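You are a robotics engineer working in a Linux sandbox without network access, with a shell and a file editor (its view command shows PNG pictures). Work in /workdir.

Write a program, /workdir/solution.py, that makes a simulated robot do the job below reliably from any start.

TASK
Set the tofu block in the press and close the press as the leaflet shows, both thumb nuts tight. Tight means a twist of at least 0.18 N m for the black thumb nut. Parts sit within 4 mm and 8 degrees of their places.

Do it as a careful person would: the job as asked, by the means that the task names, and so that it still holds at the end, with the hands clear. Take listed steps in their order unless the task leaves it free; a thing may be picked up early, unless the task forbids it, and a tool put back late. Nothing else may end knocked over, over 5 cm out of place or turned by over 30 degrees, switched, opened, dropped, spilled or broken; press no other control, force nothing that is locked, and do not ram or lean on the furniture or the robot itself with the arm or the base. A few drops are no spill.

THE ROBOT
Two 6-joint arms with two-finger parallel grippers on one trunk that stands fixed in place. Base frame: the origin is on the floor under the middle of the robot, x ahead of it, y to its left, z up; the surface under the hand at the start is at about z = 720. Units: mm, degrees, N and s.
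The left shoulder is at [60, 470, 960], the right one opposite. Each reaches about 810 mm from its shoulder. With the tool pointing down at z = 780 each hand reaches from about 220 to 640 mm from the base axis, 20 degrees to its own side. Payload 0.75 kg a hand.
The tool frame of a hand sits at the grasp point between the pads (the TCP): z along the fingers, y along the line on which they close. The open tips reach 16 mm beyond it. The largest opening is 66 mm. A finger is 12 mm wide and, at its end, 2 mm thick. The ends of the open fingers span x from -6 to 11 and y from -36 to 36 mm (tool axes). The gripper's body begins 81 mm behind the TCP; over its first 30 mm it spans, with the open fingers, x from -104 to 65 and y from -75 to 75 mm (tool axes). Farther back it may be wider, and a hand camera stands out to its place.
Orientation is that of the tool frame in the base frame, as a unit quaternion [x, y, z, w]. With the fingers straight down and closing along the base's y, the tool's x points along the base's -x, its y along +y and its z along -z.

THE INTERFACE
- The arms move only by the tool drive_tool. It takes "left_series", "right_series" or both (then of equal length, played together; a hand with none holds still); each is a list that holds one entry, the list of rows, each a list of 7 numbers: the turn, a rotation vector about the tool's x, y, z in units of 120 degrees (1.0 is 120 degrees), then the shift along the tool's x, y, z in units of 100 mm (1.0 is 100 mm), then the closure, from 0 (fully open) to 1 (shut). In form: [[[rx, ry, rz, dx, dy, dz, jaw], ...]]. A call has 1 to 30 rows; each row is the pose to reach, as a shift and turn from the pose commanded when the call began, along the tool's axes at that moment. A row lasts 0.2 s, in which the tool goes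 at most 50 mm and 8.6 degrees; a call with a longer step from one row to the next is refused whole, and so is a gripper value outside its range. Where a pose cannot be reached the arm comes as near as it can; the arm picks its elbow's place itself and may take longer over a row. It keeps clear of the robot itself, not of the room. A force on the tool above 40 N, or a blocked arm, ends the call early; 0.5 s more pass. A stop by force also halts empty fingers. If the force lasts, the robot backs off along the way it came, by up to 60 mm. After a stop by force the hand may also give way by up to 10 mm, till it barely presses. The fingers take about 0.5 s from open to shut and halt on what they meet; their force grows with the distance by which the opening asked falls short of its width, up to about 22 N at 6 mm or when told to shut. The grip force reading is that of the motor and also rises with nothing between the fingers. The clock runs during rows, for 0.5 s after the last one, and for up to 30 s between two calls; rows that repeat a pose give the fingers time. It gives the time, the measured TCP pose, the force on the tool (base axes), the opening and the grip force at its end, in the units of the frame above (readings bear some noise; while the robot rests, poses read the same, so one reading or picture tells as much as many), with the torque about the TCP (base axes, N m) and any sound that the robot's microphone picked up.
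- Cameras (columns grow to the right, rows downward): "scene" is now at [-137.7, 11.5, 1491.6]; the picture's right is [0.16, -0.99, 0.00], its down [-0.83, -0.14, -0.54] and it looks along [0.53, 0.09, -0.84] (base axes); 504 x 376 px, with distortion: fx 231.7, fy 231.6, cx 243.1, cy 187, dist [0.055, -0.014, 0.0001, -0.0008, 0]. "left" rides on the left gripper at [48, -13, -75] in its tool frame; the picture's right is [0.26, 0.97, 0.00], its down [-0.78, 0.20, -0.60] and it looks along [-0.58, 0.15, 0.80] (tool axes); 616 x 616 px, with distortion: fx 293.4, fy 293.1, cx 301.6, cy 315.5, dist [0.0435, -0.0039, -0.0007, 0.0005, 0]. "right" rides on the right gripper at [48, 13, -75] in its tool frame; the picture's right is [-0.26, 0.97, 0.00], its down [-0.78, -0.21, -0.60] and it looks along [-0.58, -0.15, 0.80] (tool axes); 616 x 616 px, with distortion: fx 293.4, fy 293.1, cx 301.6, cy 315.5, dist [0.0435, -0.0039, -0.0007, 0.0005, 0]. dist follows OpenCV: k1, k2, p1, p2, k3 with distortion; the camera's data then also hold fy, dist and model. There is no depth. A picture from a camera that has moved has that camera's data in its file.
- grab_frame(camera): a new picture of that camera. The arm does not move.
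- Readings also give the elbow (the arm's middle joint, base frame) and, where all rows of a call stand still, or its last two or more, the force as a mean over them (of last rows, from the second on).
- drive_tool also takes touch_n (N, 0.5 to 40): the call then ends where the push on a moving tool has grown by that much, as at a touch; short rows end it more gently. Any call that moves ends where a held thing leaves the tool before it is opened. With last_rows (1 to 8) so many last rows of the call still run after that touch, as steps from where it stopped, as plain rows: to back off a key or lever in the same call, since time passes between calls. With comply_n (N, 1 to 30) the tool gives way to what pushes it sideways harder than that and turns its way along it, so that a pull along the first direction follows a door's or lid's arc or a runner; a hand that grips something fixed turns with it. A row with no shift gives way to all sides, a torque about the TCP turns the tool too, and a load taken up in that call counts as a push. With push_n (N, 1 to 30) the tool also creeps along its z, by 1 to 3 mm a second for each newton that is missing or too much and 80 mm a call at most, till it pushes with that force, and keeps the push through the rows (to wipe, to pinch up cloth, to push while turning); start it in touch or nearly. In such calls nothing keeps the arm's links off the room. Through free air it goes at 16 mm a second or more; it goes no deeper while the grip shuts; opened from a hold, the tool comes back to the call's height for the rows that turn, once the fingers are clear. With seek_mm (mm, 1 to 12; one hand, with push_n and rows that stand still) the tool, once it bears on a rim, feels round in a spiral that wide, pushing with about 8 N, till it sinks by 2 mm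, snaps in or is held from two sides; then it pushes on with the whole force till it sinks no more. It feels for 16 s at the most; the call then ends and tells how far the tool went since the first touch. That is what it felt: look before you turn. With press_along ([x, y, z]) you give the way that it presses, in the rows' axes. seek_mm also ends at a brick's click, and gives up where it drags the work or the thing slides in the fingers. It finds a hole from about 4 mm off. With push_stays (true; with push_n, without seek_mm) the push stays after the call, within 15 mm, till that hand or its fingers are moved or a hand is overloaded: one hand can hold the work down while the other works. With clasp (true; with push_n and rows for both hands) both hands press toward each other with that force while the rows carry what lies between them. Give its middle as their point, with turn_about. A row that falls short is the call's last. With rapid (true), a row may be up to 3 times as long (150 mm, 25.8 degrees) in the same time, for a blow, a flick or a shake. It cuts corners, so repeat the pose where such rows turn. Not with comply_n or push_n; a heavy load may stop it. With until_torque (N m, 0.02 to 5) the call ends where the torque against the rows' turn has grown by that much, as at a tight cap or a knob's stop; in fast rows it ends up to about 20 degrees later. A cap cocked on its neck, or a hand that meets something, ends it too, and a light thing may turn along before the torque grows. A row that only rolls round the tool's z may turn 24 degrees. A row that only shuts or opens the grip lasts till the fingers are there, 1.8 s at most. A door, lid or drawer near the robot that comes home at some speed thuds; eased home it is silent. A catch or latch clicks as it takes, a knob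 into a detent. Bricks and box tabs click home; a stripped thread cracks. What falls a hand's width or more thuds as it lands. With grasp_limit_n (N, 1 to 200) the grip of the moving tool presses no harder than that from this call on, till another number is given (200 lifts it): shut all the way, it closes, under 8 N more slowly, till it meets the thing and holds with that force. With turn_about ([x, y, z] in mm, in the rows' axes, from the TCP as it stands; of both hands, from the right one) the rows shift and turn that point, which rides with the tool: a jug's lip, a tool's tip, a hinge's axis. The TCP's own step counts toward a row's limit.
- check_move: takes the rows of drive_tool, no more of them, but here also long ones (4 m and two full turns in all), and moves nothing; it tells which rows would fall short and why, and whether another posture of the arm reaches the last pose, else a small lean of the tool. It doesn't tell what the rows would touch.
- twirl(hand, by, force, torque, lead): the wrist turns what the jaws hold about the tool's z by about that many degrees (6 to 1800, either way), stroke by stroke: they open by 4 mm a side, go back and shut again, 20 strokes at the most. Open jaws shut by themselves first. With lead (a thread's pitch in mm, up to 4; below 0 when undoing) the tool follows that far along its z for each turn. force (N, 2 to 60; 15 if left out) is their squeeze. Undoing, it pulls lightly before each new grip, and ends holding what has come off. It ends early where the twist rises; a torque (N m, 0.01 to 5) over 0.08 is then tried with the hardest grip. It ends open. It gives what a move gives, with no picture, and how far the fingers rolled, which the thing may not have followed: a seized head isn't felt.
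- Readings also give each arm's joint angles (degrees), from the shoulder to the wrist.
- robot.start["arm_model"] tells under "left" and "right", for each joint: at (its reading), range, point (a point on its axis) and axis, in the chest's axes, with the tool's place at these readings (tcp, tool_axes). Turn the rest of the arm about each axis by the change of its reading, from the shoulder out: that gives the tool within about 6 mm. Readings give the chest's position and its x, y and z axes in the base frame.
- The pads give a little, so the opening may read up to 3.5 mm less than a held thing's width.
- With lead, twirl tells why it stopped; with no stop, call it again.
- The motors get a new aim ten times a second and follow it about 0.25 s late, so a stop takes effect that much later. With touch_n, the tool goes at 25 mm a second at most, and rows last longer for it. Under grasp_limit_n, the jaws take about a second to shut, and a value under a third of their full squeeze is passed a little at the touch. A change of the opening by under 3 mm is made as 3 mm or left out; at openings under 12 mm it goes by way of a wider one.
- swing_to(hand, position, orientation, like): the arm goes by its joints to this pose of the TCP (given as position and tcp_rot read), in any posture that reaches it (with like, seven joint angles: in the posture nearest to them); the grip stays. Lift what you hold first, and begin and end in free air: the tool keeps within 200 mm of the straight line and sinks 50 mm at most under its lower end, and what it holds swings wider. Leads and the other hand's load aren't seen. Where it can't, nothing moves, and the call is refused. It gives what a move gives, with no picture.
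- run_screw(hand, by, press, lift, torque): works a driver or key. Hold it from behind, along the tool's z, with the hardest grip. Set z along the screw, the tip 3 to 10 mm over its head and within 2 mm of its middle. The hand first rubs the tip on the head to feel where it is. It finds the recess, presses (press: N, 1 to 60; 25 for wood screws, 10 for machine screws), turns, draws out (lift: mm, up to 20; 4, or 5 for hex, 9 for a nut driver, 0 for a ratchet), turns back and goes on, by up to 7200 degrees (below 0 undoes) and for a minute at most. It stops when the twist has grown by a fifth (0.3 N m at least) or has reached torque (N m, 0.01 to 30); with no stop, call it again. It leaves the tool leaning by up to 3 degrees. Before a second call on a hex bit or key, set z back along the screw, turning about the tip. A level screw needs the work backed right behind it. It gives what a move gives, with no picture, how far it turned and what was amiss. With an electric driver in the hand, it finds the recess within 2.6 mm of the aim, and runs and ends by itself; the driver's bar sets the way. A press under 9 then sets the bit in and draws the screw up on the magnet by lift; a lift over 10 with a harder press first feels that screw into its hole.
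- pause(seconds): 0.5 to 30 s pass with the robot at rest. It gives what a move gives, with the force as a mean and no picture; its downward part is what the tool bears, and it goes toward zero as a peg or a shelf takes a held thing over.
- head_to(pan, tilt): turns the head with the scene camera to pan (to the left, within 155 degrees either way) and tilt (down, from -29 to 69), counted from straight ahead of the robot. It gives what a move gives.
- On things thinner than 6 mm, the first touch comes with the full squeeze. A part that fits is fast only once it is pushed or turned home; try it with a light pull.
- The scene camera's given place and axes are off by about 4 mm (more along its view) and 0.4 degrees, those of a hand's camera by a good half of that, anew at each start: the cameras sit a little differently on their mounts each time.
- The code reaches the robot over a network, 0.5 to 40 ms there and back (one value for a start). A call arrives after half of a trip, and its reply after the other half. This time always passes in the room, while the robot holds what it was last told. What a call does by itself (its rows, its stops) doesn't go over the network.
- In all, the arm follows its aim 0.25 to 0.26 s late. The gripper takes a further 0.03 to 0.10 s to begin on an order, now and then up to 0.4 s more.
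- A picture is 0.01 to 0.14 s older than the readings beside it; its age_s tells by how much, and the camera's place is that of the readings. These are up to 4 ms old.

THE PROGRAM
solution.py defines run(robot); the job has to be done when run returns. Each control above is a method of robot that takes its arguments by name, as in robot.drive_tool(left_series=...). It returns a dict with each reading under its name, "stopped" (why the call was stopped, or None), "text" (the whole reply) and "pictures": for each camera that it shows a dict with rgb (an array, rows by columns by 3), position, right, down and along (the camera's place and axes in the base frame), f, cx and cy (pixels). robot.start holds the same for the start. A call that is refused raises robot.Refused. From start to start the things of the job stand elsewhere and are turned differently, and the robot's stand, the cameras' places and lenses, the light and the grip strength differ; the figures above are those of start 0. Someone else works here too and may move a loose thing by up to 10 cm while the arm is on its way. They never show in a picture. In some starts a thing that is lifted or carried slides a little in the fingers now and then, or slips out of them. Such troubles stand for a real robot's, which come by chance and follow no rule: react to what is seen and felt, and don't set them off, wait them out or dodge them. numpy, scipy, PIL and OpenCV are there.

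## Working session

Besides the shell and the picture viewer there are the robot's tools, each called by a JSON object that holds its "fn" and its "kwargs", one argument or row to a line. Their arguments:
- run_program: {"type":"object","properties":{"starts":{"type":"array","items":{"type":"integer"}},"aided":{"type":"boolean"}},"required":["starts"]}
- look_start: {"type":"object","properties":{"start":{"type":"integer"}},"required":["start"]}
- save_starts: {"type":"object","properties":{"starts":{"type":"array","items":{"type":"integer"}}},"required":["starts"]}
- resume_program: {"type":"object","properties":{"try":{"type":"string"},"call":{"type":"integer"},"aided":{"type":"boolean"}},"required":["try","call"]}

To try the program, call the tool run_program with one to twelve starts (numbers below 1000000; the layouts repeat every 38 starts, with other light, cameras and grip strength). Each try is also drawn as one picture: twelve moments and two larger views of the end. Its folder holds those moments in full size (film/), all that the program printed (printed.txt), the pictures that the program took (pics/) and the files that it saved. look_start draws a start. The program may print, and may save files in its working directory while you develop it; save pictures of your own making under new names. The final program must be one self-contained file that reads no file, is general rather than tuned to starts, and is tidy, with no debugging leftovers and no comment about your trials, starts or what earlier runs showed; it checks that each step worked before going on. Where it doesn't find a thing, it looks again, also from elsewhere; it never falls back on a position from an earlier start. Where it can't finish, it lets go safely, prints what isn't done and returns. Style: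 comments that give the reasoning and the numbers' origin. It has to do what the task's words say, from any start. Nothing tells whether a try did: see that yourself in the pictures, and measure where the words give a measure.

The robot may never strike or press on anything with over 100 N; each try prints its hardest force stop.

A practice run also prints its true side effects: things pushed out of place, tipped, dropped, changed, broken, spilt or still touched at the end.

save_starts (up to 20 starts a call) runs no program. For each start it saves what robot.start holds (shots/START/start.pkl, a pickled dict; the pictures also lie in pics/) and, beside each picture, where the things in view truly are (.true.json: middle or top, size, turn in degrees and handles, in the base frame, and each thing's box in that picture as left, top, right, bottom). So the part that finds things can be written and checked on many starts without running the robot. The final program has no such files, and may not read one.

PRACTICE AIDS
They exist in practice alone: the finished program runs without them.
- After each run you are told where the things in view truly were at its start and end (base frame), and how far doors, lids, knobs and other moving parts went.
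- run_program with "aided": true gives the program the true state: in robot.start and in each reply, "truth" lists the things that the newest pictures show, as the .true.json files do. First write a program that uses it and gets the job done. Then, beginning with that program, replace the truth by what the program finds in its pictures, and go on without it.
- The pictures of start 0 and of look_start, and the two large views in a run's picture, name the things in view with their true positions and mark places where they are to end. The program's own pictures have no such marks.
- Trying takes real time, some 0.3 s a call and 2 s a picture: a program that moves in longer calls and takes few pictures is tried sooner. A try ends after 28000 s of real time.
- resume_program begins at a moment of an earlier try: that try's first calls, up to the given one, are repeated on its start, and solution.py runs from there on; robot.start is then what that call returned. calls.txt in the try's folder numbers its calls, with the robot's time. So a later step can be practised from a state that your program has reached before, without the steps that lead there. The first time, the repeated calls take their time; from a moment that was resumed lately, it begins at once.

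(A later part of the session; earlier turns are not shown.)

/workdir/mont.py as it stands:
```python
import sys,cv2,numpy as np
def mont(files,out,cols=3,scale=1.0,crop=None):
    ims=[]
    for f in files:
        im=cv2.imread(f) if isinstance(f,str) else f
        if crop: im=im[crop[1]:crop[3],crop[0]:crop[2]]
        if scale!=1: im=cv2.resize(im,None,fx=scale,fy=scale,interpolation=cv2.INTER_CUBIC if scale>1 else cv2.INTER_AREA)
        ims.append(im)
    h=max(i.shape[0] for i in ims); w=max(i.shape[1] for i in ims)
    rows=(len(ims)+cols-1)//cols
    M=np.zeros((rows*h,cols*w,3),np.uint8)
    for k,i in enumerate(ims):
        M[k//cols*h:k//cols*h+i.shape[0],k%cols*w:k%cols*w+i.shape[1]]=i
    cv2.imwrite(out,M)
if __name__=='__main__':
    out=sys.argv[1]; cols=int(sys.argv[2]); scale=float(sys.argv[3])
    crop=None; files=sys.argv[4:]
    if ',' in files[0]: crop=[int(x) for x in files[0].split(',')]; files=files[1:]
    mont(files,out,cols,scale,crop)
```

```bash
cd /workdir; cat > lib0.py <<'E'
import numpy as np, cv2, pickle, time
from scipy.spatial.transform import Rotation as Rot
np.set_printoptions(precision=2, suppress=True, linewidth=200)
DOWN = np.diag([-1.0, 1.0, -1.0])
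def Rz(d): return Rot.from_euler('z', d, degrees=True).as_matrix()
def Ry(d): return Rot.from_euler('y', d, degrees=True).as_matrix()
def Rx(d): return Rot.from_euler('x', d, degrees=True).as_matrix()
SH = {'left': np.array([60., 470, 960]), 'right': np.array([60., -470, 960])}
def fk(side, q):
    R2 = Rz(q[0]) @ Ry(q[1]); R3 = R2 @ Ry(q[2]); R = R3 @ Rz(q[3]) @ Ry(q[4]) @ Rz(q[5])
    return SH[side] + R2 @ [59.55, 0, 300] + R3 @ [0, 0, 300] + R @ [0, 0, 199.8], R
def ik(side, p, R):
    w = p - R[:, 2] * 199.8 - SH[side]
    a, b, off = np.hypot(59.55, 300), 300., np.degrees(np.arctan2(59.55, 300))
    d = np.linalg.norm(w)
    c = (d * d - a * a - b * b) / (2 * a * b)
    e = np.arccos(np.clip(c, -1, 1))
    q0 = np.degrees(np.arctan2(w[1], w[0]))
    q1 = np.degrees(np.arctan2(np.hypot(w[0], w[1]), w[2]) - np.arctan2(b * np.sin(e), a + b * np.cos(e))) - off
    q2 = np.degrees(e) + off
    M = (Rz(q0) @ Ry(q1 + q2)).T @ R
    return np.array([q0, q1, q2, *Rot.from_matrix(M).as_euler('ZYZ', degrees=True)])
class Arm:
    def __init__(s, robot, side):
        s.robot, s.side, s.jaw = robot, side, 0.0
        s.take(robot.start)
        s.cp, s.cR = s.p.copy(), s.R.copy()
        s.log = []
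    def take(s, r):
        s.r = r
        s.p = np.array(r[s.side + '_position'], float)
        s.R = Rot.from_quat(r[s.side + '_tcp_rot']).as_matrix()
    def rows(s, p, R, jaw, step, hold):
        d = s.cR.T @ (np.asarray(p, float) - s.cp)
        w = Rot.from_matrix(s.cR.T @ R).as_rotvec(degrees=True)
        n = int(max(1, np.ceil(np.linalg.norm(d) / step), np.ceil(np.linalg.norm(w) / 8.0)))
        out = [[*(w * k / n / 120), *(d * k / n / 100), jaw] for k in range(1, n + 1)]
        return [[float(x) for x in r] for r in out + [out[-1]] * hold]
    def go(s, p=None, R=None, jaw=None, step=40, hold=1, **kw):
        p = s.cp if p is None else np.asarray(p, float)
        R = s.cR if R is None else R
        assert np.linalg.norm(p - R[:, 2] * 199.8 - SH[s.side]) < 603, p
        if jaw is not None: s.jaw = jaw
        rows = s.rows(p, R, s.jaw, step, hold)
        r = s.robot.drive_tool(**{s.side + '_series': [rows]}, **kw)
        s.cp, s.cR = p.copy(), R.copy()
        s.take(r); s.show()
        return r
    def show(s):
        r = s.r
        e = Rot.from_matrix(s.R @ s.cR.T).as_rotvec(degrees=True)
        s.log.append((s.cp.copy(), s.cR.copy(), s.p.copy(), s.R.copy(), r['time_s'], r[s.side + '_joint angles']))
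        print(s.side[0], r['time_s'], np.round(s.cp, 1), 'err', np.round(s.p - s.cp, 1), 'dq', ik(s.side, s.p, s.R) - ik(s.side, s.cp, s.cR), 'F', r[s.side + '_force'], r[s.side + '_opening'], r['stopped'] or '')
    def snap(s, log):
        r = s.robot.grab_frame(camera=s.side)
        log.append(dict(side=s.side, pic=r['pictures'][s.side], truth=r.get('truth'), r={k: v for k, v in s.r.items() if k != 'pictures'}, cp=s.cp, cR=s.cR))
E
cat lib0.py > solution.py; cat >> solution.py <<'E'
def run(robot):
    L, R = Arm(robot, 'left'), Arm(robot, 'right')
    log = []
    print(ik('left', L.p, L.R), robot.start['left_joint angles'])
    R.go([300, -300, 1000], DOWN)
    t=time.time()
    P = np.array([400, 60, 880.])
    L.go(P, DOWN)
    r = robot.swing_to(hand='left', position=list(P), orientation=[0, 1, 0, 0]); print(r['text'][:300]); L.take(r); L.show()
    r = robot.pause(seconds=3); L.take(r); L.show()
    r = robot.pause(seconds=10); L.take(r); L.show()
    L.snap(log)
    for ax in (2, 0, 1):
        for d in [2, 4, 6, 10, 15, 20, 30, 28, 26, 24, 20, 15, 10, 5, 0, -2, -4, 0]:
            L.go(P + np.eye(3)[ax] * d)
            if d in (30, -4, 15): L.snap(log)
    print('real', time.time()-t)
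    for a in [1, 2, 3, 5, 4, 3, 2, 1, 0]:
        L.go(P, Rz(a) @ DOWN)
    print(robot.check_move(left_series=[[[0,0,0,-3,0,0,0]]]))
    pickle.dump((log, L.log), open('log.pkl', 'wb'))
E
```

```text
(no output)
```

{"fn": "run_program", "kwargs": {
  "starts": [0],
  "aided": true
}}

```text
start 0: the program ran to its end; ended at 78 s after 82 calls; force stops 0; side effects: none; picture: runs/005_start0/film.png
truly, at the start (base frame, mm): press basket middle [526.0, 248.0, 752.0], turned 97.0 degrees; tofu block middle [319.0, 313.0, 747.0], turned 51.0 degrees; pressing plate middle [298.0, 106.0, 743.0], turned -117.0 degrees; cross bar middle [437.0, -205.0, 745.0], turned -90.0 degrees; white collar middle [387.0, -370.0, 725.0], turned -101.0 degrees; white collar middle [361.0, -273.0, 734.0], turned 171.0 degrees; black thumb nut middle [309.0, -34.0, 740.0], turned -139.0 degrees; black thumb nut middle [294.0, -255.0, 740.0], turned -162.0 degrees; grey prep board middle [407.0, 20.0, 729.0], turned -90.0 degrees; tofu press base middle [487.0, 20.0, 782.0], turned -90.0 degrees
truly, at the end (base frame, mm): press basket middle [526.0, 248.0, 752.0], turned 97.0 degrees; tofu block middle [319.0, 313.0, 747.0], turned 51.0 degrees; pressing plate middle [298.0, 106.0, 743.0], turned -117.0 degrees; cross bar middle [437.0, -205.0, 745.0], turned -90.0 degrees; white collar middle [387.0, -370.0, 725.0], turned -101.0 degrees; white collar middle [361.0, -273.0, 734.0], turned 171.0 degrees; black thumb nut middle [309.0, -34.0, 740.0], turned -139.0 degrees; black thumb nut middle [294.0, -255.0, 740.0], turned -162.0 degrees; grey prep board middle [407.0, 20.0, 729.0], turned -90.0 degrees; tofu press base middle [487.0, 20.0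, 782.0], turned -90.0 degrees; tofu press leaflet middle [745.0, -13.0, 853.0], turned -96.0 degrees; black sign middle [268.0, -565.0, 762.0], turned -90.0 degrees; sign foot middle [267.0, -565.0, 731.0], turned -90.0 degrees; green napkin middle [471.0, -605.0, 738.0], its own corners [[543.0, -727.0, 721.0], [516.0, -637.0, 721.0], [410.0, -557.0, 722.0], [541.0, -621.0, 721.0]], 21% lying open; toothpick cup middle [267.0, -670.0, 755.0], turned 90.0 degrees
uld fall short': 'row 1 (row 1: the arm is stretched; short by 211.0 mm and 0.0 degrees; no clear posture reaches the last pose from here)', 'truth': [{'name': 'press basket', 'centre': [526.0, 248.0, 752.0], 'size': [106.0, 66.0, 46.0], 'yaw': 97.0, 'tilt': 0, 'foot_top_z': [729.0, 775.0]}, {'name': 'tofu block', 'centre': [319.0, 313.0, 747.0], 'size': [96.0, 56.0, 36.0], 'yaw': 51.0, 'tilt': 0, 'foot_top_z': [729.0, 765.0]}, {'name': 'pressing plate', 'centre': [298.0, 106.0, 743.0], 'size': [98.0, 58.0, 28.0], 'yaw': -117.0, 'tilt': 0, 'foot_top_z': [729.0, 757.0]}, {'name': 'cross bar', 'centre': [437.0, -205.0, 745.0], 'size': [188.0, 30.0, 12.0], 'yaw': -90.0, 'tilt': 0, 'foot_top_z': [739.0, 751.0]}, {'name': 'white collar', 'centre': [387.0, -370.0, 725.0], 'size': [24.0, 24.0, 10.0], 'yaw': -101.0, 'tilt': 0, 'foot_top_z': [720.0, 730.0]}, {'name': 'white collar', 'centre': [361.0, -273.0, 734.0], 'size': [24.0, 24.0, 10.0], 'yaw': 171.0, 'tilt': 0, 'foot_top_z': [729.0, 739.0]}, {'name': 'black thumb nut', 'centre': [309.0, -34.0, 740.0], 'size': [36.0, 31.0, 23.0], 'yaw': -139.0, 'tilt': 0, 'foot_top_z': [729.0, 752.0]}, {'name': 'black thumb nut', 'centre': [294.0, -255.0, 740.0], 'size': [36.0, 31.0, 23.0], 'yaw': -162.0, 'tilt': 0, 'foot_top_z': [729.0, 752.0]}, {'name': 'grey prep board', 'centre':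 [407.0, 20.0, 729.0], 'size': [680.0, 330.0, 19.0], 'yaw': -90.0, 'tilt': 0, 'foot_top_z': [720.0, 739.0]}, {'name': 'tofu press base', 'centre': [487.0, 20.0, 782.0], 'size': [200.0, 116.0, 107.0], 'yaw': -90.0, 'tilt': 0, 'foot_top_z': [729.0, 836.0]}, {'name': 'tofu press leaflet', 'centre': [745.0, -13.0, 853.0], 'size': [420.0, 193.0, 265.0], 'yaw': -96.0, 'tilt': 0, 'foot_top_z': [720.0, 985.0]}, {'name': 'black sign', 'centre': [268.0, -565.0, 762.0], 'size': [90.0, 3.0, 75.0], 'yaw': -90.0, 'tilt': 1, 'foot_top_z': [725.0, 800.0]}, {'name': 'sign foot', 'centre': [267.0, -565.0, 731.0], 'size': [110.0, 50.0, 22.0], 'yaw': -90.0, 'tilt': 0, 'foot_top_z': [720.0, 742.0]}, {'name': 'green napkin', 'centre': [471.0, -605.0, 738.0], 'corners': [[387.0, -497.0, 724.0], [476.0, -729.0, 723.0], [543.0, -727.0, 721.0], [483.0, -490.0, 750.0]], 'top_z': 781.0, 'own_corners': [[543.0, -727.0, 721.0], [516.0, -637.0, 721.0], [410.0, -557.0, 722.0], [541.0, -621.0, 721.0]], 'lies_open': 0.21}, {'name': 'toothpick cup', 'centre': [267.0, -670.0, 755.0], 'size': [36.0, 36.0, 70.0], 'yaw': 90.0, 'tilt': 0, 'foot_top_z': [720.0, 790.0]}], 'pictures': {}}
```

```bash
cd /workdir; cut -c1-170 runs/005_start0/printed.txt | sed 's/  */ /g' | head -80
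```

```text
[-50.98 12.43 83.29 0.02 84.84 -50.99] [51.0, 12.5, 0.0, 83.2, 0.0, 85.0, 51.0]
r 1.8 [ 300. -300. 1000.] err [-0.7 2.7 -3. ] dq [ 0.45 0.65 -0.06 0.08 -0.08 0.55] F [2.5, 1.7, 0.3] 65.9 
l 3.5 [400. 60. 880.] err [-2.9 -0.5 3.9] dq [-0.23 -0.23 -0.35 -0.12 0.97 -0.09] F [-4.0, 3.9, 1.1] 65.9 
time_s: 4.3
left_position: [397.5, 60.0, 876.9]
left_tcp_rot: [0.001, 1.0, 0.003, -0.002]
left_force: [-0.6, -0.5, 1.9]
left_moment: [0.07, 0.04, -0.02]
left_opening: 65.9
left_grip_force: 0.2
left_joint angles: [50.5, 40.8, 0.0, 63.0, 0.0, 76.6, 50.4]
left_elbow: [213.2, 284.0, 1148.0]
right_positi
l 4.3 [400. 60. 880.] err [-2.5 0. -3.1] dq [-0.22 0.14 0.36 0.04 -0.09 -0.12] F [-0.6, -0.5, 1.9] 65.9 
l 7.8 [400. 60. 880.] err [-2.6 0.8 -5. ] dq [-0.17 0.22 0.59 0.03 -0.23 -0.06] F [0.9, -0.8, 0.5] 65.9 
l 18.3 [400. 60. 880.] err [-2.6 1.6 -7.1] dq [-0.14 0.27 0.9 0.1 -0.51 -0.17] F [0.3, 0.1, 0.4] 65.9 
l 19.3 [400. 60. 882.] err [-2.6 1.6 -9.2] dq [-0.14 0.39 1.11 0.1 -0.83 -0.17] F [-0.5, 0.9, 0.0] 65.9 
l 20.3 [400. 60. 884.] err [ -2.9 2.1 -11.2] dq [-0.1 0.55 1.2 -0. -0.86 -0.09] F [-0.5, 2.7, -0.2] 65.9 
l 21.2 [400. 60. 886.] err [ -3.4 2.6 -11.6] dq [-0.12 0.6 1.19 0.06 -0.65 -0.02] F [-2.5, 3.0, -2.1] 65.9 
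l 22.1 [400. 60. 890.] err [ -3.4 3. -14.1] dq [-0.09 0.91 1.12 0.03 -0.56 0.02] F [-2.1, 2.9, -0.4] 65.9 
l 23.1 [400. 60. 895.] err [ -3.9 3.7 -17.2] dq [-0.07 1.1 1.38 -0.01 -0.69 -0.07] F [-2.0, 1.5, -0.9] 65.9 
l 24.1 [400. 60. 900.] err [ -3.4 3. -18.5] dq [-0.1 1.4 1.08 0.07 -0.61 -0. ] F [-1.7, 1.8, -1.0] 65.9 
l 25.0 [400. 60. 910.] err [ -3.6 3.6 -22. ] dq [-0.06 1.74 1.15 0.02 -0.53 0.05] F [-0.2, -0.4, -1.3] 65.9 
l 26.0 [400. 60. 908.] err [ -3.5 3.6 -19.7] dq [-0.05 1.67 0.84 0.02 -0.15 0.06] F [0.5, -1.2, -0.5] 65.9 
l 27.0 [400. 60. 906.] err [ -2.7 2.8 -17.7] dq [-0.05 1.58 0.59 0.05 -0.14 0.05] F [0.8, -0.1, -0.4] 65.9 
l 27.9 [400. 60. 904.] err [ -2.4 2.4 -15.7] dq [-0.06 1.49 0.38 0.07 0.01 0.04] F [1.0, -1.4, 0.3] 65.9 
l 28.8 [400. 60. 900.] err [ -1.5 1.1 -12.1] dq [-0.06 1.37 -0.12 0.03 0.22 0.05] F [1.4, -2.9, 1.3] 65.9 
l 29.8 [400. 60. 895.] err [-1.3 1. -9.3] dq [-0.06 1.03 -0.05 0.06 0.16 0.04] F [1.0, -1.8, 0.8] 65.9 
l 30.8 [400. 60. 890.] err [-1.6 1.3 -8.1] dq [-0.04 0.81 0.11 -0.02 0.13 0.08] F [1.9, -1.0, 0.8] 65.9 
l 31.7 [400. 60. 885.] err [-0.8 0.5 -5.2] dq [-0.01 0.6 -0.07 -0.06 0.12 0.12] F [0.9, -1.0, 1.0] 65.9 
l 32.6 [400. 60. 880.] err [-0.9 0.7 -3.1] dq [-0.01 0.31 0.05 -0.05 0.13 0.12] F [1.4, -2.0, 2.1] 65.9 
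l 33.6 [400. 60. 878.] err [-1.1 0.8 -3.1] dq [-0.02 0.26 0.13 -0.05 0.09 0.11] F [0.3, -1.2, 1.0] 65.9 
l 34.5 [400. 60. 876.] err [-1. 0.7 -3.5] dq [-0.07 0.46 -0.16 0.1 0.36 0.02] F [1.0, -0.8, 0.7] 65.9 
l 35.5 [400. 60. 880.] err [-1. 0.8 -7.7] dq [-0.07 0.68 0.27 0.1 -0.29 0.02] F [-1.5, 0.8, 0.2] 65.9 
l 36.5 [402. 60. 880.] err [-3.2 1.3 -7.8] dq [-0.21 0.4 0.8 0.09 -0.38 -0.11] F [-3.1, 3.7, -0.2] 65.9 
l 37.4 [404. 60. 880.] err [-3.4 1.3 -6.8] dq [-0.2 0.24 0.91 0.02 -0.41 -0.09] F [-2.9, 3.8, -0.5] 65.9 
l 38.3 [406. 60. 880.] err [-2.9 0.7 -6.6] dq [-0.23 0.34 0.67 0.11 -0.35 -0.14] F [-2.7, 3.8, -0.5] 65.9 
l 39.3 [410. 60. 880.] err [-2.5 1.9 -6.8] dq [-0.08 0.24 0.88 0.02 -0.39 -0.08] F [-3.2, 4.5, -0.4] 65.9 
l 40.2 [415. 60. 880.] err [-2.8 1.5 -6. ] dq [-0.13 0.21 0.78 0.03 -0.26 -0.14] F [-4.3, 4.1, -0.1] 65.9 
l 41.2 [420. 60. 880.] err [-2.8 1.5 -6.4] dq [-0.13 0.22 0.85 0.03 -0.33 -0.02] F [-2.4, 3.5, -0.3] 65.9 
l 42.1 [430. 60. 880.] err [-3. 2.1 -6.6] dq [-0.1 0.03 1.22 0.04 -0.52 -0.11] F [-2.8, 3.5, -0.4] 65.9 
l 43.1 [428. 60. 880.] err [-1. 2. -6.7] dq [ 0.05 0.42 0.51 0.04 -0.2 0.04] F [-2.1, 3.1, 0.7] 65.9 
l 44.1 [426. 60. 880.] err [ 0.3 1.5 -7.1] dq [ 0.11 0.78 -0.07 0.04 0.02 0.11] F [0.7, -1.8, 1.4] 65.9 
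l 45.0 [424. 60. 880.] err [ 0. 2.4 -10.7] dq [ 0.16 1.18 -0.11 0.01 0.15 0.16] F [2.9, -2.6, 1.0] 65.9 
l 46.0 [420. 60. 880.] err [ -0.3 4. -18.1] dq [ 0.27 1.81 0.18 -0.03 -0.12 0.39] F [2.7, -2.7, 0.3] 65.9 
l 46.9 [415. 60. 880.] err [ -1.6 5. -25.2] dq [ 0.26 2.55 0.23 -0.1 -0.11 0.28] F [4.2, -5.0, -0.4] 65.9 
l 47.9 [410. 60. 880.] err [ -1.5 5.1 -26.8] dq [ 0.25 2.87 -0.01 -0.06 0.06 0.27] F [4.5, -4.0, -0.1] 65.9 
l 48.8 [405. 60. 880.] err [ -1.8 4.5 -26.3] dq [ 0.16 2.84 -0.03 0.01 0.04 0.16] F [4.5, -3.9, -0.1] 65.9 
l 49.8 [400. 60. 880.] err [ -1.9 4.8 -25.9] dq [ 0.18 2.75 0.09 -0.01 0.01 0.18] F [4.3, -4.1, -0.8] 65.9 
l 50.7 [398. 60. 880.] err [ -1.9 4.4 -25.5] dq [ 0.15 2.8 -0.07 -0.02 0.12 0.16] F [4.1, -4.3, -1.0] 65.9 
l 51.6 [396. 60. 880.] err [ -1.7 5. -25.6] dq [ 0.21 2.73 0.09 -0.03 0.03 0.22] F [3.7, -5.3, -0.4] 65.9 
l 52.6 [400. 60. 880.] err [ -4.9 3.8 -24.1] dq [-0.17 2.18 0.78 0.08 -0.35 -0.19] F [-1.0, 0.1, -1.4] 65.9 
l 53.6 [400. 62. 880.] err [ -4. 2.5 -23.6] dq [-0.16 2.44 0.21 0.01 -0.13 -0.05] F [1.6, -3.2, -0.9] 65.9 
l 54.5 [400. 64. 880.] err [ -4.7 3. -26.4] dq [-0.18 2.7 0.3 -0.02 -0.16 -0.17] F [3.5, -5.0, 0.1] 65.9 
l 55.5 [400. 66. 880.] err [ -4.2 2.4 -25.5] dq [-0.18 2.82 -0.08 -0.01 0.1 -0.18] F [3.3, -4.3, -0.5] 65.9 
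l 56.4 [400. 70. 880.] err [ -4.8 1.7 -25.3] dq [-0.25 2.78 -0.02 -0.08 -0.01 -0.23] F [3.5, -4.5, 0.4] 65.9 
l 57.3 [400. 75. 880.] err [ -4.9 2.8 -24.8] dq [-0.22 2.63 0.21 0.02 0.01 -0.22] F [2.6, -3.6, 0.3] 65.9 
l 58.3 [400. 80. 880.] err [ -3.4 2.9 -23.8] dq [-0.06 2.69 -0.08 -0.03 0.15 -0.05] F [3.0, -4.3, -0.3] 65.9 
l 59.3 [400. 90. 880.] err [ -3.4 3.2 -23.3] dq [-0.05 2.63 -0. 0.01 0.13 -0.05] F [3.4, -3.3, -0.5] 65.9 
l 60.3 [400. 88. 880.] err [ -3.4 5.3 -23.1] dq [ 0.14 2.23 0.67 -0.07 -0.23 0.16] F [0.6, -1.6, -1.0] 65.9 
l 61.2 [400. 86. 880.] err [ -2.8 6.4 -21.9] dq [ 0.24 2. 0.84 0.02 -0.24 0.23] F [-1.2, 0.8, -1.6] 65.9 
l 62.1 [400. 84. 880.] err [ -2.5 5.3 -19. ] dq [ 0.17 1.64 0.88 0.04 -0.41 0.27] F [-0.6, 1.0, -1.7] 65.9 
l 63.1 [400. 80. 880.] err [ -2.1 4.6 -14. ] dq [ 0.17 1.02 0.97 -0.02 -0.45 0.29] F [-2.0, 2.7, -0.5] 65.9 
l 64.0 [400. 75. 880.] err [-1.2 3.6 -7. ] dq [ 0.18 0.16 1.1 -0.05 -0.62 0.19] F [-2.5, 3.5, 0.5] 65.9 
l 65.0 [400. 70. 880.] err [-0.7 4. -7.1] dq [ 0.22 0.22 1.01 0.03 -0.49 0.21] F [-3.0, 3.7, -0.4] 65.9 
l 66.0 [400. 65. 880.] err [-1. 3.1 -6.6] dq [ 0.12 0.16 1.02 0.03 -0.6 0.11] F [-2.7, 4.1, 0.2] 65.9 
l 66.9 [400. 60. 880.] err [-0.9 3.4 -7.8] dq [ 0.15 0.3 0.99 0.02 -0.55 0.26] F [-3.4, 4.5, 0.3] 65.9 
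l 67.8 [400. 58. 880.] err [-0.8 3.3 -7.9] dq [ 0.15 0.33 0.95 0.01 -0.55 0.27] F [-3.1, 4.6, -1.0] 65.9 
l 68.8 [400. 56. 880.] err [-0.7 4.2 -7.9] dq [ 0.22 0.18 1.23 0.01 -0.67 0.34] F [-3.2, 2.2, -0.1] 65.9 
l 69.8 [400. 60. 880.] err [-1.6 1.1 -9.7] dq [-0.05 0.98 0.12 -0.02 -0.04 0.07] F [0.4, -1.5, -0.5] 65.9 
real 83.1367757320404
l 70.7 [400. 60. 880.] err [-1.6 1.2 -9.9] dq [-0.07 1.05 0.04 0.05 0.06 0.23] F [0.3, 0.0, 0.6] 65.9 
l 71.6 [400. 60. 880.] err [ -1.6 1.3 -10. ] dq [-0.06 1.03 0.08 0.04 0.03 0.1 ] F [0.5, -0.7, 0.0] 65.9 
l 72.6 [400. 60. 880.] err [ -1.7 1.4 -10.2] dq [-0.06 1.01 0.16 0.03 -0.03 0.19] F [0.4, -2.3, 1.1] 65.9 
l 73.5 [400. 60. 880.] err [ -2. 1.6 -10.3] dq [-0.08 1.01 0.18 0.08 0.05 0.2 ] F [-0.1, -1.5, 0.2] 65.9 
l 74.5 [400. 60. 880.] err [ -2. 1.6 -10.4] dq [-0.03 1. 0.22 -0.08 -0. -0.25] F [-0.7, -1.0, 0.3] 65.9 
l 75.4 [400. 60. 880.] err [ -2. 1.7 -10.5] dq [-0.08 1.01 0.23 0.1 -0. -0.09] F [-0.6, 0.9, -0.3] 65.9 
l 76.3 [400. 60. 880.] err [ -2.1 1.8 -10.4] dq [-0.03 0.95 0.31 -0.06 -0.05 0.04] F [-2.3, 2.1, 0.0] 65.9 
l 77.3 [400. 60. 880.] err [ -2.1 1.9 -10.3] dq [-0.08 1.07 0.07 0.1 0.25 -0.25] F [-2.3, 3.5, -1.0] 65.9 
l 78.2 [400. 60. 880.] err [ -2.2 2. -10.2] dq [-0.05 1.09 0.01 0.02 0.36 -0.29] F [-1.7, 2.6, -0.6] 65.9 
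```

```bash
cd /workdir; python3 - <<'E'
import pickle,re
from lib0 import *
log,LL=pickle.load(open('runs/005_start0/log.pkl','rb'))
lines=[l for l in open('runs/005_start0/printed.txt') if l.startswith('l ')]
def jac(side,q):
    p0,R0=fk(side,q);J=np.zeros((6,6))
    for i in range(6):
        d=q.copy();d[i]+=0.01;p,R=fk(side,d)
        J[:3,i]=(p-p0)/1000/np.radians(0.01);J[3:,i]=Rot.from_matrix(R@R0.T).as_rotvec()/np.radians(0.01)
    return J
for (cp,cR,p,R,t,ja),l in list(zip(LL,lines))[:62]:
    F=np.array(eval(re.search(r'F (\[.*?\])',l).group(1)))
    q=ik('left',p,R);qc=ik('left',cp,cR)
    print(t,qc[:3],q[:3],ja[:4],(q-qc)[:3],(jac('left',q).T@np.r_[F,0,0,0])[:3])
E
```

```text
3.5 [-50.33  40.67  62.62] [-50.56  40.44  62.28] [50.6, 40.4, 0.0, 62.3] [-0.23 -0.23 -0.35] [-0.33 -0.16  1.16]
4.3 [-50.33  40.67  62.62] [-50.56  40.8   62.98] [50.5, 40.8, 0.0, 63.0] [-0.22  0.14  0.36] [-0.41 -1.01 -0.55]
7.8 [-50.33  40.67  62.62] [-50.5   40.89  63.21] [50.5, 40.8, 0.0, 63.3] [-0.17  0.22  0.59] [ 0.1  -0.37 -0.47]
18.3 [-50.33  40.67  62.62] [-50.48  40.94  63.53] [50.4, 41.0, 0.0, 63.5] [-0.14  0.27  0.9 ] [ 0.16 -0.22 -0.15]
19.3 [-50.33  40.56  62.43] [-50.48  40.94  63.53] [50.4, 41.0, 0.0, 63.5] [-0.14  0.39  1.11] [0.1  0.09 0.28]
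20.3 [-50.33  40.45  62.23] [-50.43  41.    63.43] [50.4, 41.0, 0.0, 63.4] [-0.1   0.55  1.2 ] [0.71 0.32 0.72]
21.2 [-50.33  40.35  62.03] [-50.46  40.94  63.22] [50.4, 41.0, 0.0, 63.1] [-0.12  0.6   1.19] [-0.01  1.44  1.67]
22.1 [-50.33  40.14  61.62] [-50.42  41.05  62.74] [50.4, 41.0, 0.0, 62.8] [-0.09  0.91  1.12] [0.12 0.51 1.08]
23.1 [-50.33  39.9   61.08] [-50.4   41.    62.45] [50.4, 41.0, 0.0, 62.4] [-0.07  1.1   1.38] [-0.31  0.67  0.91]
24.1 [-50.33  39.68  60.51] [-50.43  41.08  61.6 ] [50.4, 41.1, 0.0, 61.6] [-0.1   1.4   1.08] [-0.09  0.72  0.94]
25.0 [-50.33  39.27  59.31] [-50.39  41.01  60.46] [50.4, 41.1, 0.0, 60.4] [-0.06  1.74  1.15] [-0.22  0.67  0.32]
26.0 [-50.33  39.35  59.56] [-50.38  41.01  60.4 ] [50.4, 41.0, 0.0, 60.4] [-0.05  1.67  0.84] [-0.2   0.17 -0.18]
27.0 [-50.33  39.42  59.81] [-50.38  41.01  60.4 ] [50.4, 41.0, 0.0, 60.4] [-0.05  1.58  0.59] [ 0.29  0.17 -0.04]
27.9 [-50.33  39.51  60.05] [-50.39  40.99  60.42] [50.4, 41.0, 0.0, 60.4] [-0.06  1.49  0.38] [-0.07 -0.28 -0.53]
28.8 [-50.33  39.68  60.51] [-50.39  41.05  60.4 ] [50.4, 41.0, 0.0, 60.5] [-0.06  1.37 -0.12] [-0.41 -0.92 -1.19]
29.8 [-50.33  39.9   61.08] [-50.39  40.93  61.03] [50.4, 41.0, 0.0, 61.0] [-0.06  1.03 -0.05] [-0.2  -0.58 -0.76]
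30.8 [-50.33  40.14  61.62] [-50.37  40.96  61.73] [50.4, 41.0, 0.0, 61.7] [-0.04  0.81  0.11] [ 0.44 -0.58 -0.76]
31.7 [-50.33  40.4   62.13] [-50.34  41.    62.06] [50.4, 41.0, 0.0, 62.1] [-0.01  0.6  -0.07] [ 0.03 -0.64 -0.65]
32.6 [-50.33  40.67  62.62] [-50.34  40.97  62.67] [50.4, 41.0, 0.0, 62.6] [-0.01  0.31  0.05] [-0.11 -1.32 -1.27]
33.6 [-50.33  40.78  62.81] [-50.35  41.04  62.94] [50.4, 41.0, 0.0, 62.9] [-0.02  0.26  0.13] [-0.28 -0.63 -0.59]
34.5 [-50.33  40.89  63.  ] [-50.4   41.36  62.84] [50.4, 41.3, 0.0, 63.0] [-0.07  0.46 -0.16] [ 0.14 -0.48 -0.54]
35.5 [-50.33  40.67  62.62] [-50.4   41.35  62.89] [50.4, 41.3, 0.0, 63.0] [-0.07  0.68  0.27] [-0.34  0.03  0.37]
36.5 [-50.17  40.97  62.07] [-50.37  41.37  62.88] [50.3, 41.3, 0.0, 62.9] [-0.21  0.4   0.8 ] [-0.01  0.53  1.38]
37.4 [-50.    41.27  61.52] [-50.2   41.5   62.43] [50.2, 41.6, 0.0, 62.3] [-0.2   0.24  0.91] [0.11 0.68 1.44]
38.3 [-49.84  41.58  60.96] [-50.07  41.92  61.63] [50.0, 41.9, 0.0, 61.6] [-0.23  0.34  0.67] [0.2  0.67 1.4 ]
39.3 [-49.51  42.2   59.81] [-49.59  42.45  60.69] [49.6, 42.5, 0.0, 60.6] [-0.08  0.24  0.88] [0.26 0.69 1.59]
40.2 [-49.11  43.01  58.32] [-49.24  43.22  59.11] [49.2, 43.3, 0.0, 59.0] [-0.13  0.21  0.78] [-0.31  0.56  1.59]
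41.2 [-48.72  43.85  56.78] [-48.84  44.06  57.63] [48.8, 44.1, 0.0, 57.6] [-0.13  0.22  0.85] [0.27 0.53 1.19]
42.1 [-47.94  45.61  53.49] [-48.04  45.65  54.71] [48.0, 45.7, 0.0, 54.7] [-0.1   0.03  1.22] [0.14 0.61 1.25]
43.1 [-48.09  45.25  54.17] [-48.04  45.67  54.69] [48.0, 45.7, 0.0, 54.6] [0.05 0.42 0.51] [ 0.28 -0.06  0.74]
44.1 [-48.25  44.89  54.84] [-48.13  45.67  54.78] [48.1, 45.7, 0.0, 54.7] [ 0.11  0.78 -0.07] [-0.37 -0.93 -0.87]
45.0 [-48.4   44.54  55.5 ] [-48.24  45.71  55.39] [48.2, 45.7, 0.0, 55.4] [ 0.16  1.18 -0.11] [ 0.24 -0.9  -1.29]
46.0 [-48.72  43.85  56.78] [-48.45  45.65  56.96] [48.5, 45.7, 0.0, 56.9] [0.27 1.81 0.18] [ 0.12 -0.54 -1.1 ]
46.9 [-49.11  43.01  58.32] [-48.86  45.56  58.56] [48.9, 45.6, 0.0, 58.4] [0.26 2.55 0.23] [-0.07 -0.47 -1.67]
47.9 [-49.51  42.2   59.81] [-49.26  45.07  59.8 ] [49.3, 45.0, 0.0, 59.9] [ 0.25  2.87 -0.01] [ 0.43 -0.58 -1.62]
48.8 [-49.92  41.42  61.24] [-49.76  44.26  61.21] [49.8, 44.2, 0.0, 61.2] [ 0.16  2.84 -0.03] [ 0.49 -0.57 -1.62]
49.8 [-50.33  40.67  62.62] [-50.15  43.42  62.71] [50.2, 43.4, 0.0, 62.7] [0.18 2.75 0.09] [ 0.36 -0.2  -1.45]
50.7 [-50.5   40.37  63.16] [-50.34  43.17  63.09] [50.3, 43.2, 0.0, 63.2] [ 0.15  2.8  -0.07] [ 0.22 -0.1  -1.4 ]
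51.6 [-50.66  40.08  63.69] [-50.45  42.81  63.78] [50.5, 42.8, 0.0, 63.8] [0.21 2.73 0.09] [-0.27 -0.47 -1.73]
52.6 [-50.33  40.67  62.62] [-50.51  42.85  63.4 ] [50.5, 42.8, 0.0, 63.5] [-0.17  2.18  0.78] [-0.37  0.81  0.59]
53.6 [-50.19  40.31  63.27] [-50.36  42.75  63.48] [50.4, 42.8, 0.0, 63.5] [-0.16  2.44  0.21] [-0.43  0.11 -0.74]
54.5 [-50.06  39.96  63.91] [-50.23  42.66  64.22] [50.2, 42.7, 0.0, 64.1] [-0.18  2.7   0.3 ] [-0.27 -0.7  -1.77]
55.5 [-49.92  39.61  64.55] [-50.1   42.43  64.47] [50.1, 42.4, 0.0, 64.5] [-0.18  2.82 -0.08] [-0.12 -0.31 -1.41]
56.4 [-49.64  38.92  65.79] [-49.89  41.7   65.77] [49.9, 41.7, 0.0, 65.8] [-0.25  2.78 -0.02] [-0.11 -0.81 -1.76]
57.3 [-49.28  38.09  67.3 ] [-49.5   40.71  67.51] [49.5, 40.7, 0.0, 67.5] [-0.22  2.63  0.21] [-0.19 -0.62 -1.38]
58.3 [-48.92  37.27  68.76] [-48.98  39.97  68.68] [49.0, 40.0, 0.0, 68.6] [-0.06  2.69 -0.08] [-0.29 -0.39 -1.46]
59.3 [-48.18  35.7   71.57] [-48.23  38.33  71.57] [48.2, 38.3, 0.0, 71.6] [-0.05  2.63 -0.  ] [ 0.17 -0.24 -1.29]
60.3 [-48.33  36.01  71.02] [-48.19  38.24  71.69] [48.2, 38.3, 0.0, 71.6] [0.14 2.23 0.67] [-0.31  0.34 -0.21]
61.2 [-48.48  36.32  70.47] [-48.24  38.32  71.31] [48.2, 38.3, 0.0, 71.4] [0.24 2.   0.84] [-0.18  0.95  0.86]
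62.1 [-48.63  36.64  69.9 ] [-48.46  38.27  70.79] [48.4, 38.3, 0.0, 70.8] [0.17 1.64 0.88] [0.11 0.98 0.81]
63.1 [-48.92  37.27  68.76] [-48.75  38.29  69.73] [48.8, 38.3, 0.0, 69.8] [0.17 1.02 0.97] [0.14 0.57 1.12]
64.0 [-49.28  38.09  67.3 ] [-49.1   38.25  68.4 ] [49.1, 38.3, 0.0, 68.3] [0.18 0.16 1.1 ] [0.21 0.11 1.08]
65.0 [-49.64  38.92  65.79] [-49.42  39.15  66.79] [49.4, 39.1, 0.0, 66.8] [0.22 0.22 1.01] [0.07 0.62 1.46]
66.0 [-49.99  39.78  64.23] [-49.86  39.94  65.25] [49.9, 40.0, 0.0, 65.1] [0.12 0.16 1.02] [0.3  0.32 1.3 ]
66.9 [-50.33  40.67  62.62] [-50.18  40.97  63.61] [50.2, 41.0, 0.0, 63.6] [0.15 0.3  0.99] [0.14 0.34 1.46]
67.8 [-50.47  41.03  61.96] [-50.31  41.36  62.91] [50.3, 41.4, 0.0, 62.8] [0.15 0.33 0.95] [0.29 1.02 1.8 ]
68.8 [-50.61  41.39  61.29] [-50.38  41.57  62.52] [50.4, 41.7, 0.0, 62.3] [0.22 0.18 1.23] [-0.56  0.38  1.05]
69.8 [-50.33  40.67  62.62] [-50.38  41.65  62.74] [50.4, 41.7, 0.0, 62.7] [-0.05  0.98  0.12] [-0.34  0.14 -0.24]
70.7 [-50.33  40.67  62.62] [-50.4   41.71  62.66] [50.4, 41.7, 0.0, 62.7] [-0.07  1.05  0.04] [ 0.12 -0.34 -0.22]
71.6 [-50.33  40.67  62.62] [-50.39  41.7   62.7 ] [50.4, 41.7, 0.0, 62.7] [-0.06  1.03  0.08] [-0.03 -0.08 -0.24]
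72.6 [-50.33  40.67  62.62] [-50.39  41.68  62.78] [50.4, 41.7, 0.0, 62.7] [-0.06  1.01  0.16] [-0.61 -0.77 -0.87]
73.5 [-50.33  40.67  62.62] [-50.42  41.68  62.8 ] [50.4, 41.7, 0.0, 62.8] [-0.08  1.01  0.18] [-0.55 -0.2  -0.36]
```

```bash
cd /workdir; python3 - <<'E'
import pickle
from lib0 import *
np.set_printoptions(precision=4)
for side in ['left','right']:
    P=[];RR=[]
    for s in range(38):
        d=pickle.load(open(f'shots/{s}/start.pkl','rb'));c=d['pictures'][side]
        R=Rot.from_quat(d[side+'_tcp_rot']).as_matrix()
        P.append(R.T@(c['position']-d[side+'_position']));RR.append(R.T@np.c_[c['right'],c['down'],c['along']])
        if s<4: print(side,P[-1],c['f'],c['cx'],c['cy'],c['dist'])
    print(np.mean(P,0),np.std(P,0));print(np.mean(RR,0),np.std(RR,0).max())
E
cat lib0.py > solution.py; cat >> solution.py <<'E'
def run(robot):
    L, R = Arm(robot, 'left'), Arm(robot, 'right')
    log = []
    R.go([300, -300, 1000], DOWN)
    for p, Rm in [([400, 60, 900], DOWN), ([440, 90, 900], DOWN), ([440, 90, 880], Rz(-40) @ DOWN), ([480, 130, 880], Rz(-90) @ DOWN), ([480, 100, 900], Rz(-90) @ DOWN),
                  ([400, 90, 800], Ry(-20) @ DOWN), ([400, 30, 790], Rz(-20) @ Ry(-25) @ DOWN), ([400, 110, 900], DOWN),
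                  ([470, 248, 830], DOWN), ([490, 290, 830], Rz(-60) @ DOWN), ([526, 290, 830], Rz(-90) @ DOWN), ([440, 240, 790], Ry(-20) @ DOWN), ([330, 200, 850], DOWN),
                  ([300, 130, 810], Rz(-60) @ DOWN), ([260, 140, 790], Rz(-30) @ Ry(-20) @ DOWN), ([300, 250, 840], Rz(40) @ DOWN)]:
        if p[2] < 850 and L.cp[2] > 860: L.go([p[0], p[1], 900], Rm)
        L.go(p, Rm); L.snap(log)
    L.go([300, 250, 950], DOWN)
    for p, Rm in [([420, -205, 850], DOWN), ([400, -160, 800], Rz(20) @ DOWN), ([440, -260, 810], Rz(70) @ DOWN), ([340, -275, 790], DOWN), ([290, -100, 830], Rz(70) @ DOWN),
                  ([300, -70, 790], Rz(80) @ DOWN), ([290, -100, 765], Rz(75) @ Ry(-30) @ DOWN), ([290, -95, 765], Rz(75) @ Ry(-50) @ DOWN)]:
        R.go(p, Rm); R.snap(log)
    R.go([300, -100, 900], Rz(45) @ DOWN)
    R.go([340, -50, 900], DOWN)
    for p, Rm in [([340, 120, 860], Rz(-90) @ Ry(-40) @ DOWN), ([260, 100, 860], Rz(-60) @ Ry(-40) @ DOWN)]:
        L.go(p, Rm); L.snap(log)
    R.go([340, -50, 900], Rz(90) @ DOWN); L.snap(log)
    R.go([340, -50, 900], Rz(135) @ DOWN); L.snap(log)
    for j in (0.25, 0.5, 0.75, 1.0):
        R.go(jaw=j, hold=3); R.snap(log)
    L.snap(log)
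    pickle.dump((log, L.log, R.log), open('log.pkl', 'wb'))
E
```

```text
left [ 48.0507 -12.8991 -75.0186] 293.4 301.6 315.5 [ 0.0435 -0.0039 -0.0007  0.0005  0.    ]
left [ 47.3782 -12.9539 -75.1965] 293.4 301.6 315.5 [ 0.0435 -0.0039 -0.0007  0.0005  0.    ]
left [ 47.3513 -12.5983 -75.1204] 293.4 301.6 315.5 [ 0.0435 -0.0039 -0.0007  0.0005  0.    ]
left [ 47.6246 -12.4948 -74.9175] 293.4 301.6 315.5 [ 0.0435 -0.0039 -0.0007  0.0005  0.    ]
[ 47.6353 -12.5936 -75.104 ] [0.2726 0.2116 0.1294]
[[ 0.256  -0.7759 -0.5765]
 [ 0.9667  0.2052  0.153 ]
 [-0.0005 -0.5965  0.8026]] 0.0011554782932748908
right [ 48.4011  13.1473 -75.2422] 293.4 301.6 315.5 [ 0.0435 -0.0039 -0.0007  0.0005  0.    ]
right [ 47.7803  11.8417 -75.3922] 293.4 301.6 315.5 [ 0.0435 -0.0039 -0.0007  0.0005  0.    ]
right [ 47.2266  12.6398 -75.3476] 293.4 301.6 315.5 [ 0.0435 -0.0039 -0.0007  0.0005  0.    ]
right [ 46.9809  12.7105 -75.0502] 293.4 301.6 315.5 [ 0.0435 -0.0039 -0.0007  0.0005  0.    ]
[ 47.5411  12.7156 -75.2261] [0.5099 0.6028 0.1824]
[[-0.2562 -0.7758 -0.5766]
 [ 0.9666 -0.2053 -0.1532]
 [ 0.0006 -0.5966  0.8025]] 0.0012353146485173574
```

{"fn": "run_program", "kwargs": {
  "starts": [0],
  "aided": true
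}}

```text
start 0: the program ran to its end; ended at 73 s after 71 calls; force stops 0; side effects: none; picture: runs/006_start0/film.png
truly, at the start (base frame, mm): press basket middle [526.0, 248.0, 752.0], turned 97.0 degrees; tofu block middle [319.0, 313.0, 747.0], turned 51.0 degrees; pressing plate middle [298.0, 106.0, 743.0], turned -117.0 degrees; cross bar middle [437.0, -205.0, 745.0], turned -90.0 degrees; white collar middle [387.0, -370.0, 725.0], turned -101.0 degrees; white collar middle [361.0, -273.0, 734.0], turned 171.0 degrees; black thumb nut middle [309.0, -34.0, 740.0], turned -139.0 degrees; black thumb nut middle [294.0, -255.0, 740.0], turned -162.0 degrees; grey prep board middle [407.0, 20.0, 729.0], turned -90.0 degrees; tofu press base middle [487.0, 20.0, 782.0], turned -90.0 degrees
truly, at the end (base frame, mm): press basket middle [526.0, 248.0, 752.0], turned 97.0 degrees; tofu block middle [319.0, 313.0, 747.0], turned 51.0 degrees; pressing plate middle [298.0, 106.0, 743.0], turned -117.0 degrees; cross bar middle [437.0, -205.0, 745.0], turned -90.0 degrees; white collar middle [387.0, -370.0, 725.0], turned -101.0 degrees; white collar middle [361.0, -273.0, 734.0], turned 171.0 degrees; black thumb nut middle [309.0, -34.0, 740.0], turned -139.0 degrees; black thumb nut middle [294.0, -255.0, 740.0], turned -162.0 degrees; grey prep board middle [407.0, 20.0, 729.0], turned -90.0 degrees; tofu press base middle [487.0, 20.0, 782.0], turned -90.0 degrees; tofu press leaflet middle [745.0, -13.0, 853.0], turned -96.0 degrees
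-0.07 -0.01 -0.11] F [-1.7, 3.7, -0.3] 65.9 
l 32.8 [260. 140. 790.] err [ 1.2  2.1 -6.4] dq [ 0.1   1.23 -0.5   0.38  0.53 -0.13] F [1.1, -1.8, -2.3] 65.9 
l 35.6 [300. 250. 840.] err [-4.4  0.6 -7.1] dq [-0.43  1.08  0.26 -0.05 -0.17 -0.02] F [0.3, -0.2, -2.5] 65.9 
l 37.5 [300. 250. 950.] err [-1.2 -0.3 -7. ] dq [-0.16  1.05  0.21 -0.04 -0.21 -0.37] F [0.6, -0.9, -3.0] 65.9 
r 39.5 [ 420. -205.  850.] err [-2.7 -2.8  2.6] dq [-0.13 -0.91  0.99  0.11 -0.15 -0.07] F [-2.7, -2.2, 0.8] 65.9 
r 40.9 [ 400. -160.  800.] err [-0.1 -1.2  4.5] dq [-0.14 -0.67  0.2   0.12  0.41 -0.02] F [-2.5, -3.2, 0.8] 65.9 
r 43.0 [ 440. -260.  810.] err [-3.9  0.8 -8.8] dq [ 0.13  1.14  0.04  0.59 -0.1  -0.29] F [3.4, 1.7, -1.2] 65.9 
r 45.6 [ 340. -275.  790.] err [-1.8 -0.7 -4.8] dq [-0.16  0.95 -0.26  0.64  0.29 -0.54] F [2.9, 1.4, -2.5] 65.9 
r 48.2 [ 290. -100.  830.] err [ 1.2 -1.5  5.5] dq [-0.23 -0.88  0.27 -0.04  0.25  0.16] F [-2.4, -2.7, -0.1] 65.9 
r 49.5 [300. -70. 790.] err [ 1.2 -1.3  5. ] dq [-0.14 -0.87  0.49 -0.19 -0.05  0.35] F [-1.3, -3.1, 0.8] 65.9 
r 51.3 [ 290. -100.  765.] err [-3.  -0.3 -5.8] dq [ 0.26  0.86 -0.34 -2.38  0.16  2.2 ] F [0.6, 2.6, -1.4] 65.9 
r 52.8 [290. -95. 765.] err [2.3 4.5 7.6] dq [ 0.08 -0.96 -0.51 -0.86 -0.57  0.99] F [0.7, 0.3, 1.0] 65.9 
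r 54.3 [ 300. -100.  900.] err [  -9.7   -0.9 -105.7] dq [  -3.64    0.96   34.81  104.11  -56.43 -125.67] F [0.1, -0.1, -0.7] 65.9 
r 56.2 [340. -50. 900.] err [-34.4  -0.9 -67.1] dq [ -0.03 -11.23  43.01  42.3  -62.81 -59.83] F [-0.6, -1.5, -1.2] 65.9 
l 59.5 [340. 120. 860.] err [-1.9 -0.4  4.2] dq [-0.23 -0.8   0.33  0.15 -0.04 -0.48] F [-1.3, 1.5, 0.7] 65.9 
l 61.0 [260. 100. 860.] err [ 7.9  1.3 -5.9] dq [   2.79    1.37   -1.09 -233.66    0.3   238.35] F [1.8, -2.5, -1.7] 65.9 
r 64.1 [340. -50. 900.] err [-33.6   1.7 -64. ] dq [  0.01 -11.36  42.64  42.64 -62.71 -60.33] F [0.4, 0.7, -0.9] 65.9 
r 66.1 [340. -50. 900.] err [-32.9   2.3 -63.2] dq [ -0.08 -11.36  42.54  43.45 -62.66 -61.09] F [0.2, 0.3, -0.4] 65.9 
r 67.7 [340. -50. 900.] err [-32.7   2.5 -62.8] dq [ -0.16 -11.39  42.61  44.86 -62.7  -62.74] F [-0.3, 1.1, -0.1] 49.9 
r 69.3 [340. -50. 900.] err [-32.2   1.5 -63. ] dq [ -0.15 -11.43  42.56  42.58 -62.66 -60.21] F [-0.1, -0.4, -1.0] 33.0 
r 70.9 [340. -50. 900.] err [-31.8   1.8 -62.6] dq [ -0.14 -11.46  42.65  43.41 -62.95 -61.3 ] F [-0.2, 0.6, 0.1] 17.0 
r 72.5 [340. -50. 900.] err [-32.1   3.1 -62. ] dq [ -0.15 -11.41  42.52  44.82 -62.8  -62.69] F [0.8, 1.4, -0.2] 0.0
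```

```bash
cd /workdir; cat > ml.py <<'E'
import sys,pickle,cv2
from mont import mont
log=pickle.load(open(sys.argv[1]+'/log.pkl','rb'))[0]
ims=[]
for i in eval(sys.argv[4]):
    im=cv2.rotate(log[i]['pic']['rgb'][:,:,::-1].copy(),cv2.ROTATE_180); cv2.putText(im,str(i),(5,25),0,0.9,(0,255,255),2); ims.append(im)
mont(ims,'v/a.png',int(sys.argv[2]),float(sys.argv[3]))
E
python3 ml.py runs/006_start0 4 0.65 "range(16)"; cp v/a.png v/b.png; python3 ml.py runs/006_start0 4 0.65 "range(16,32)"
```

```text
(no output)
```

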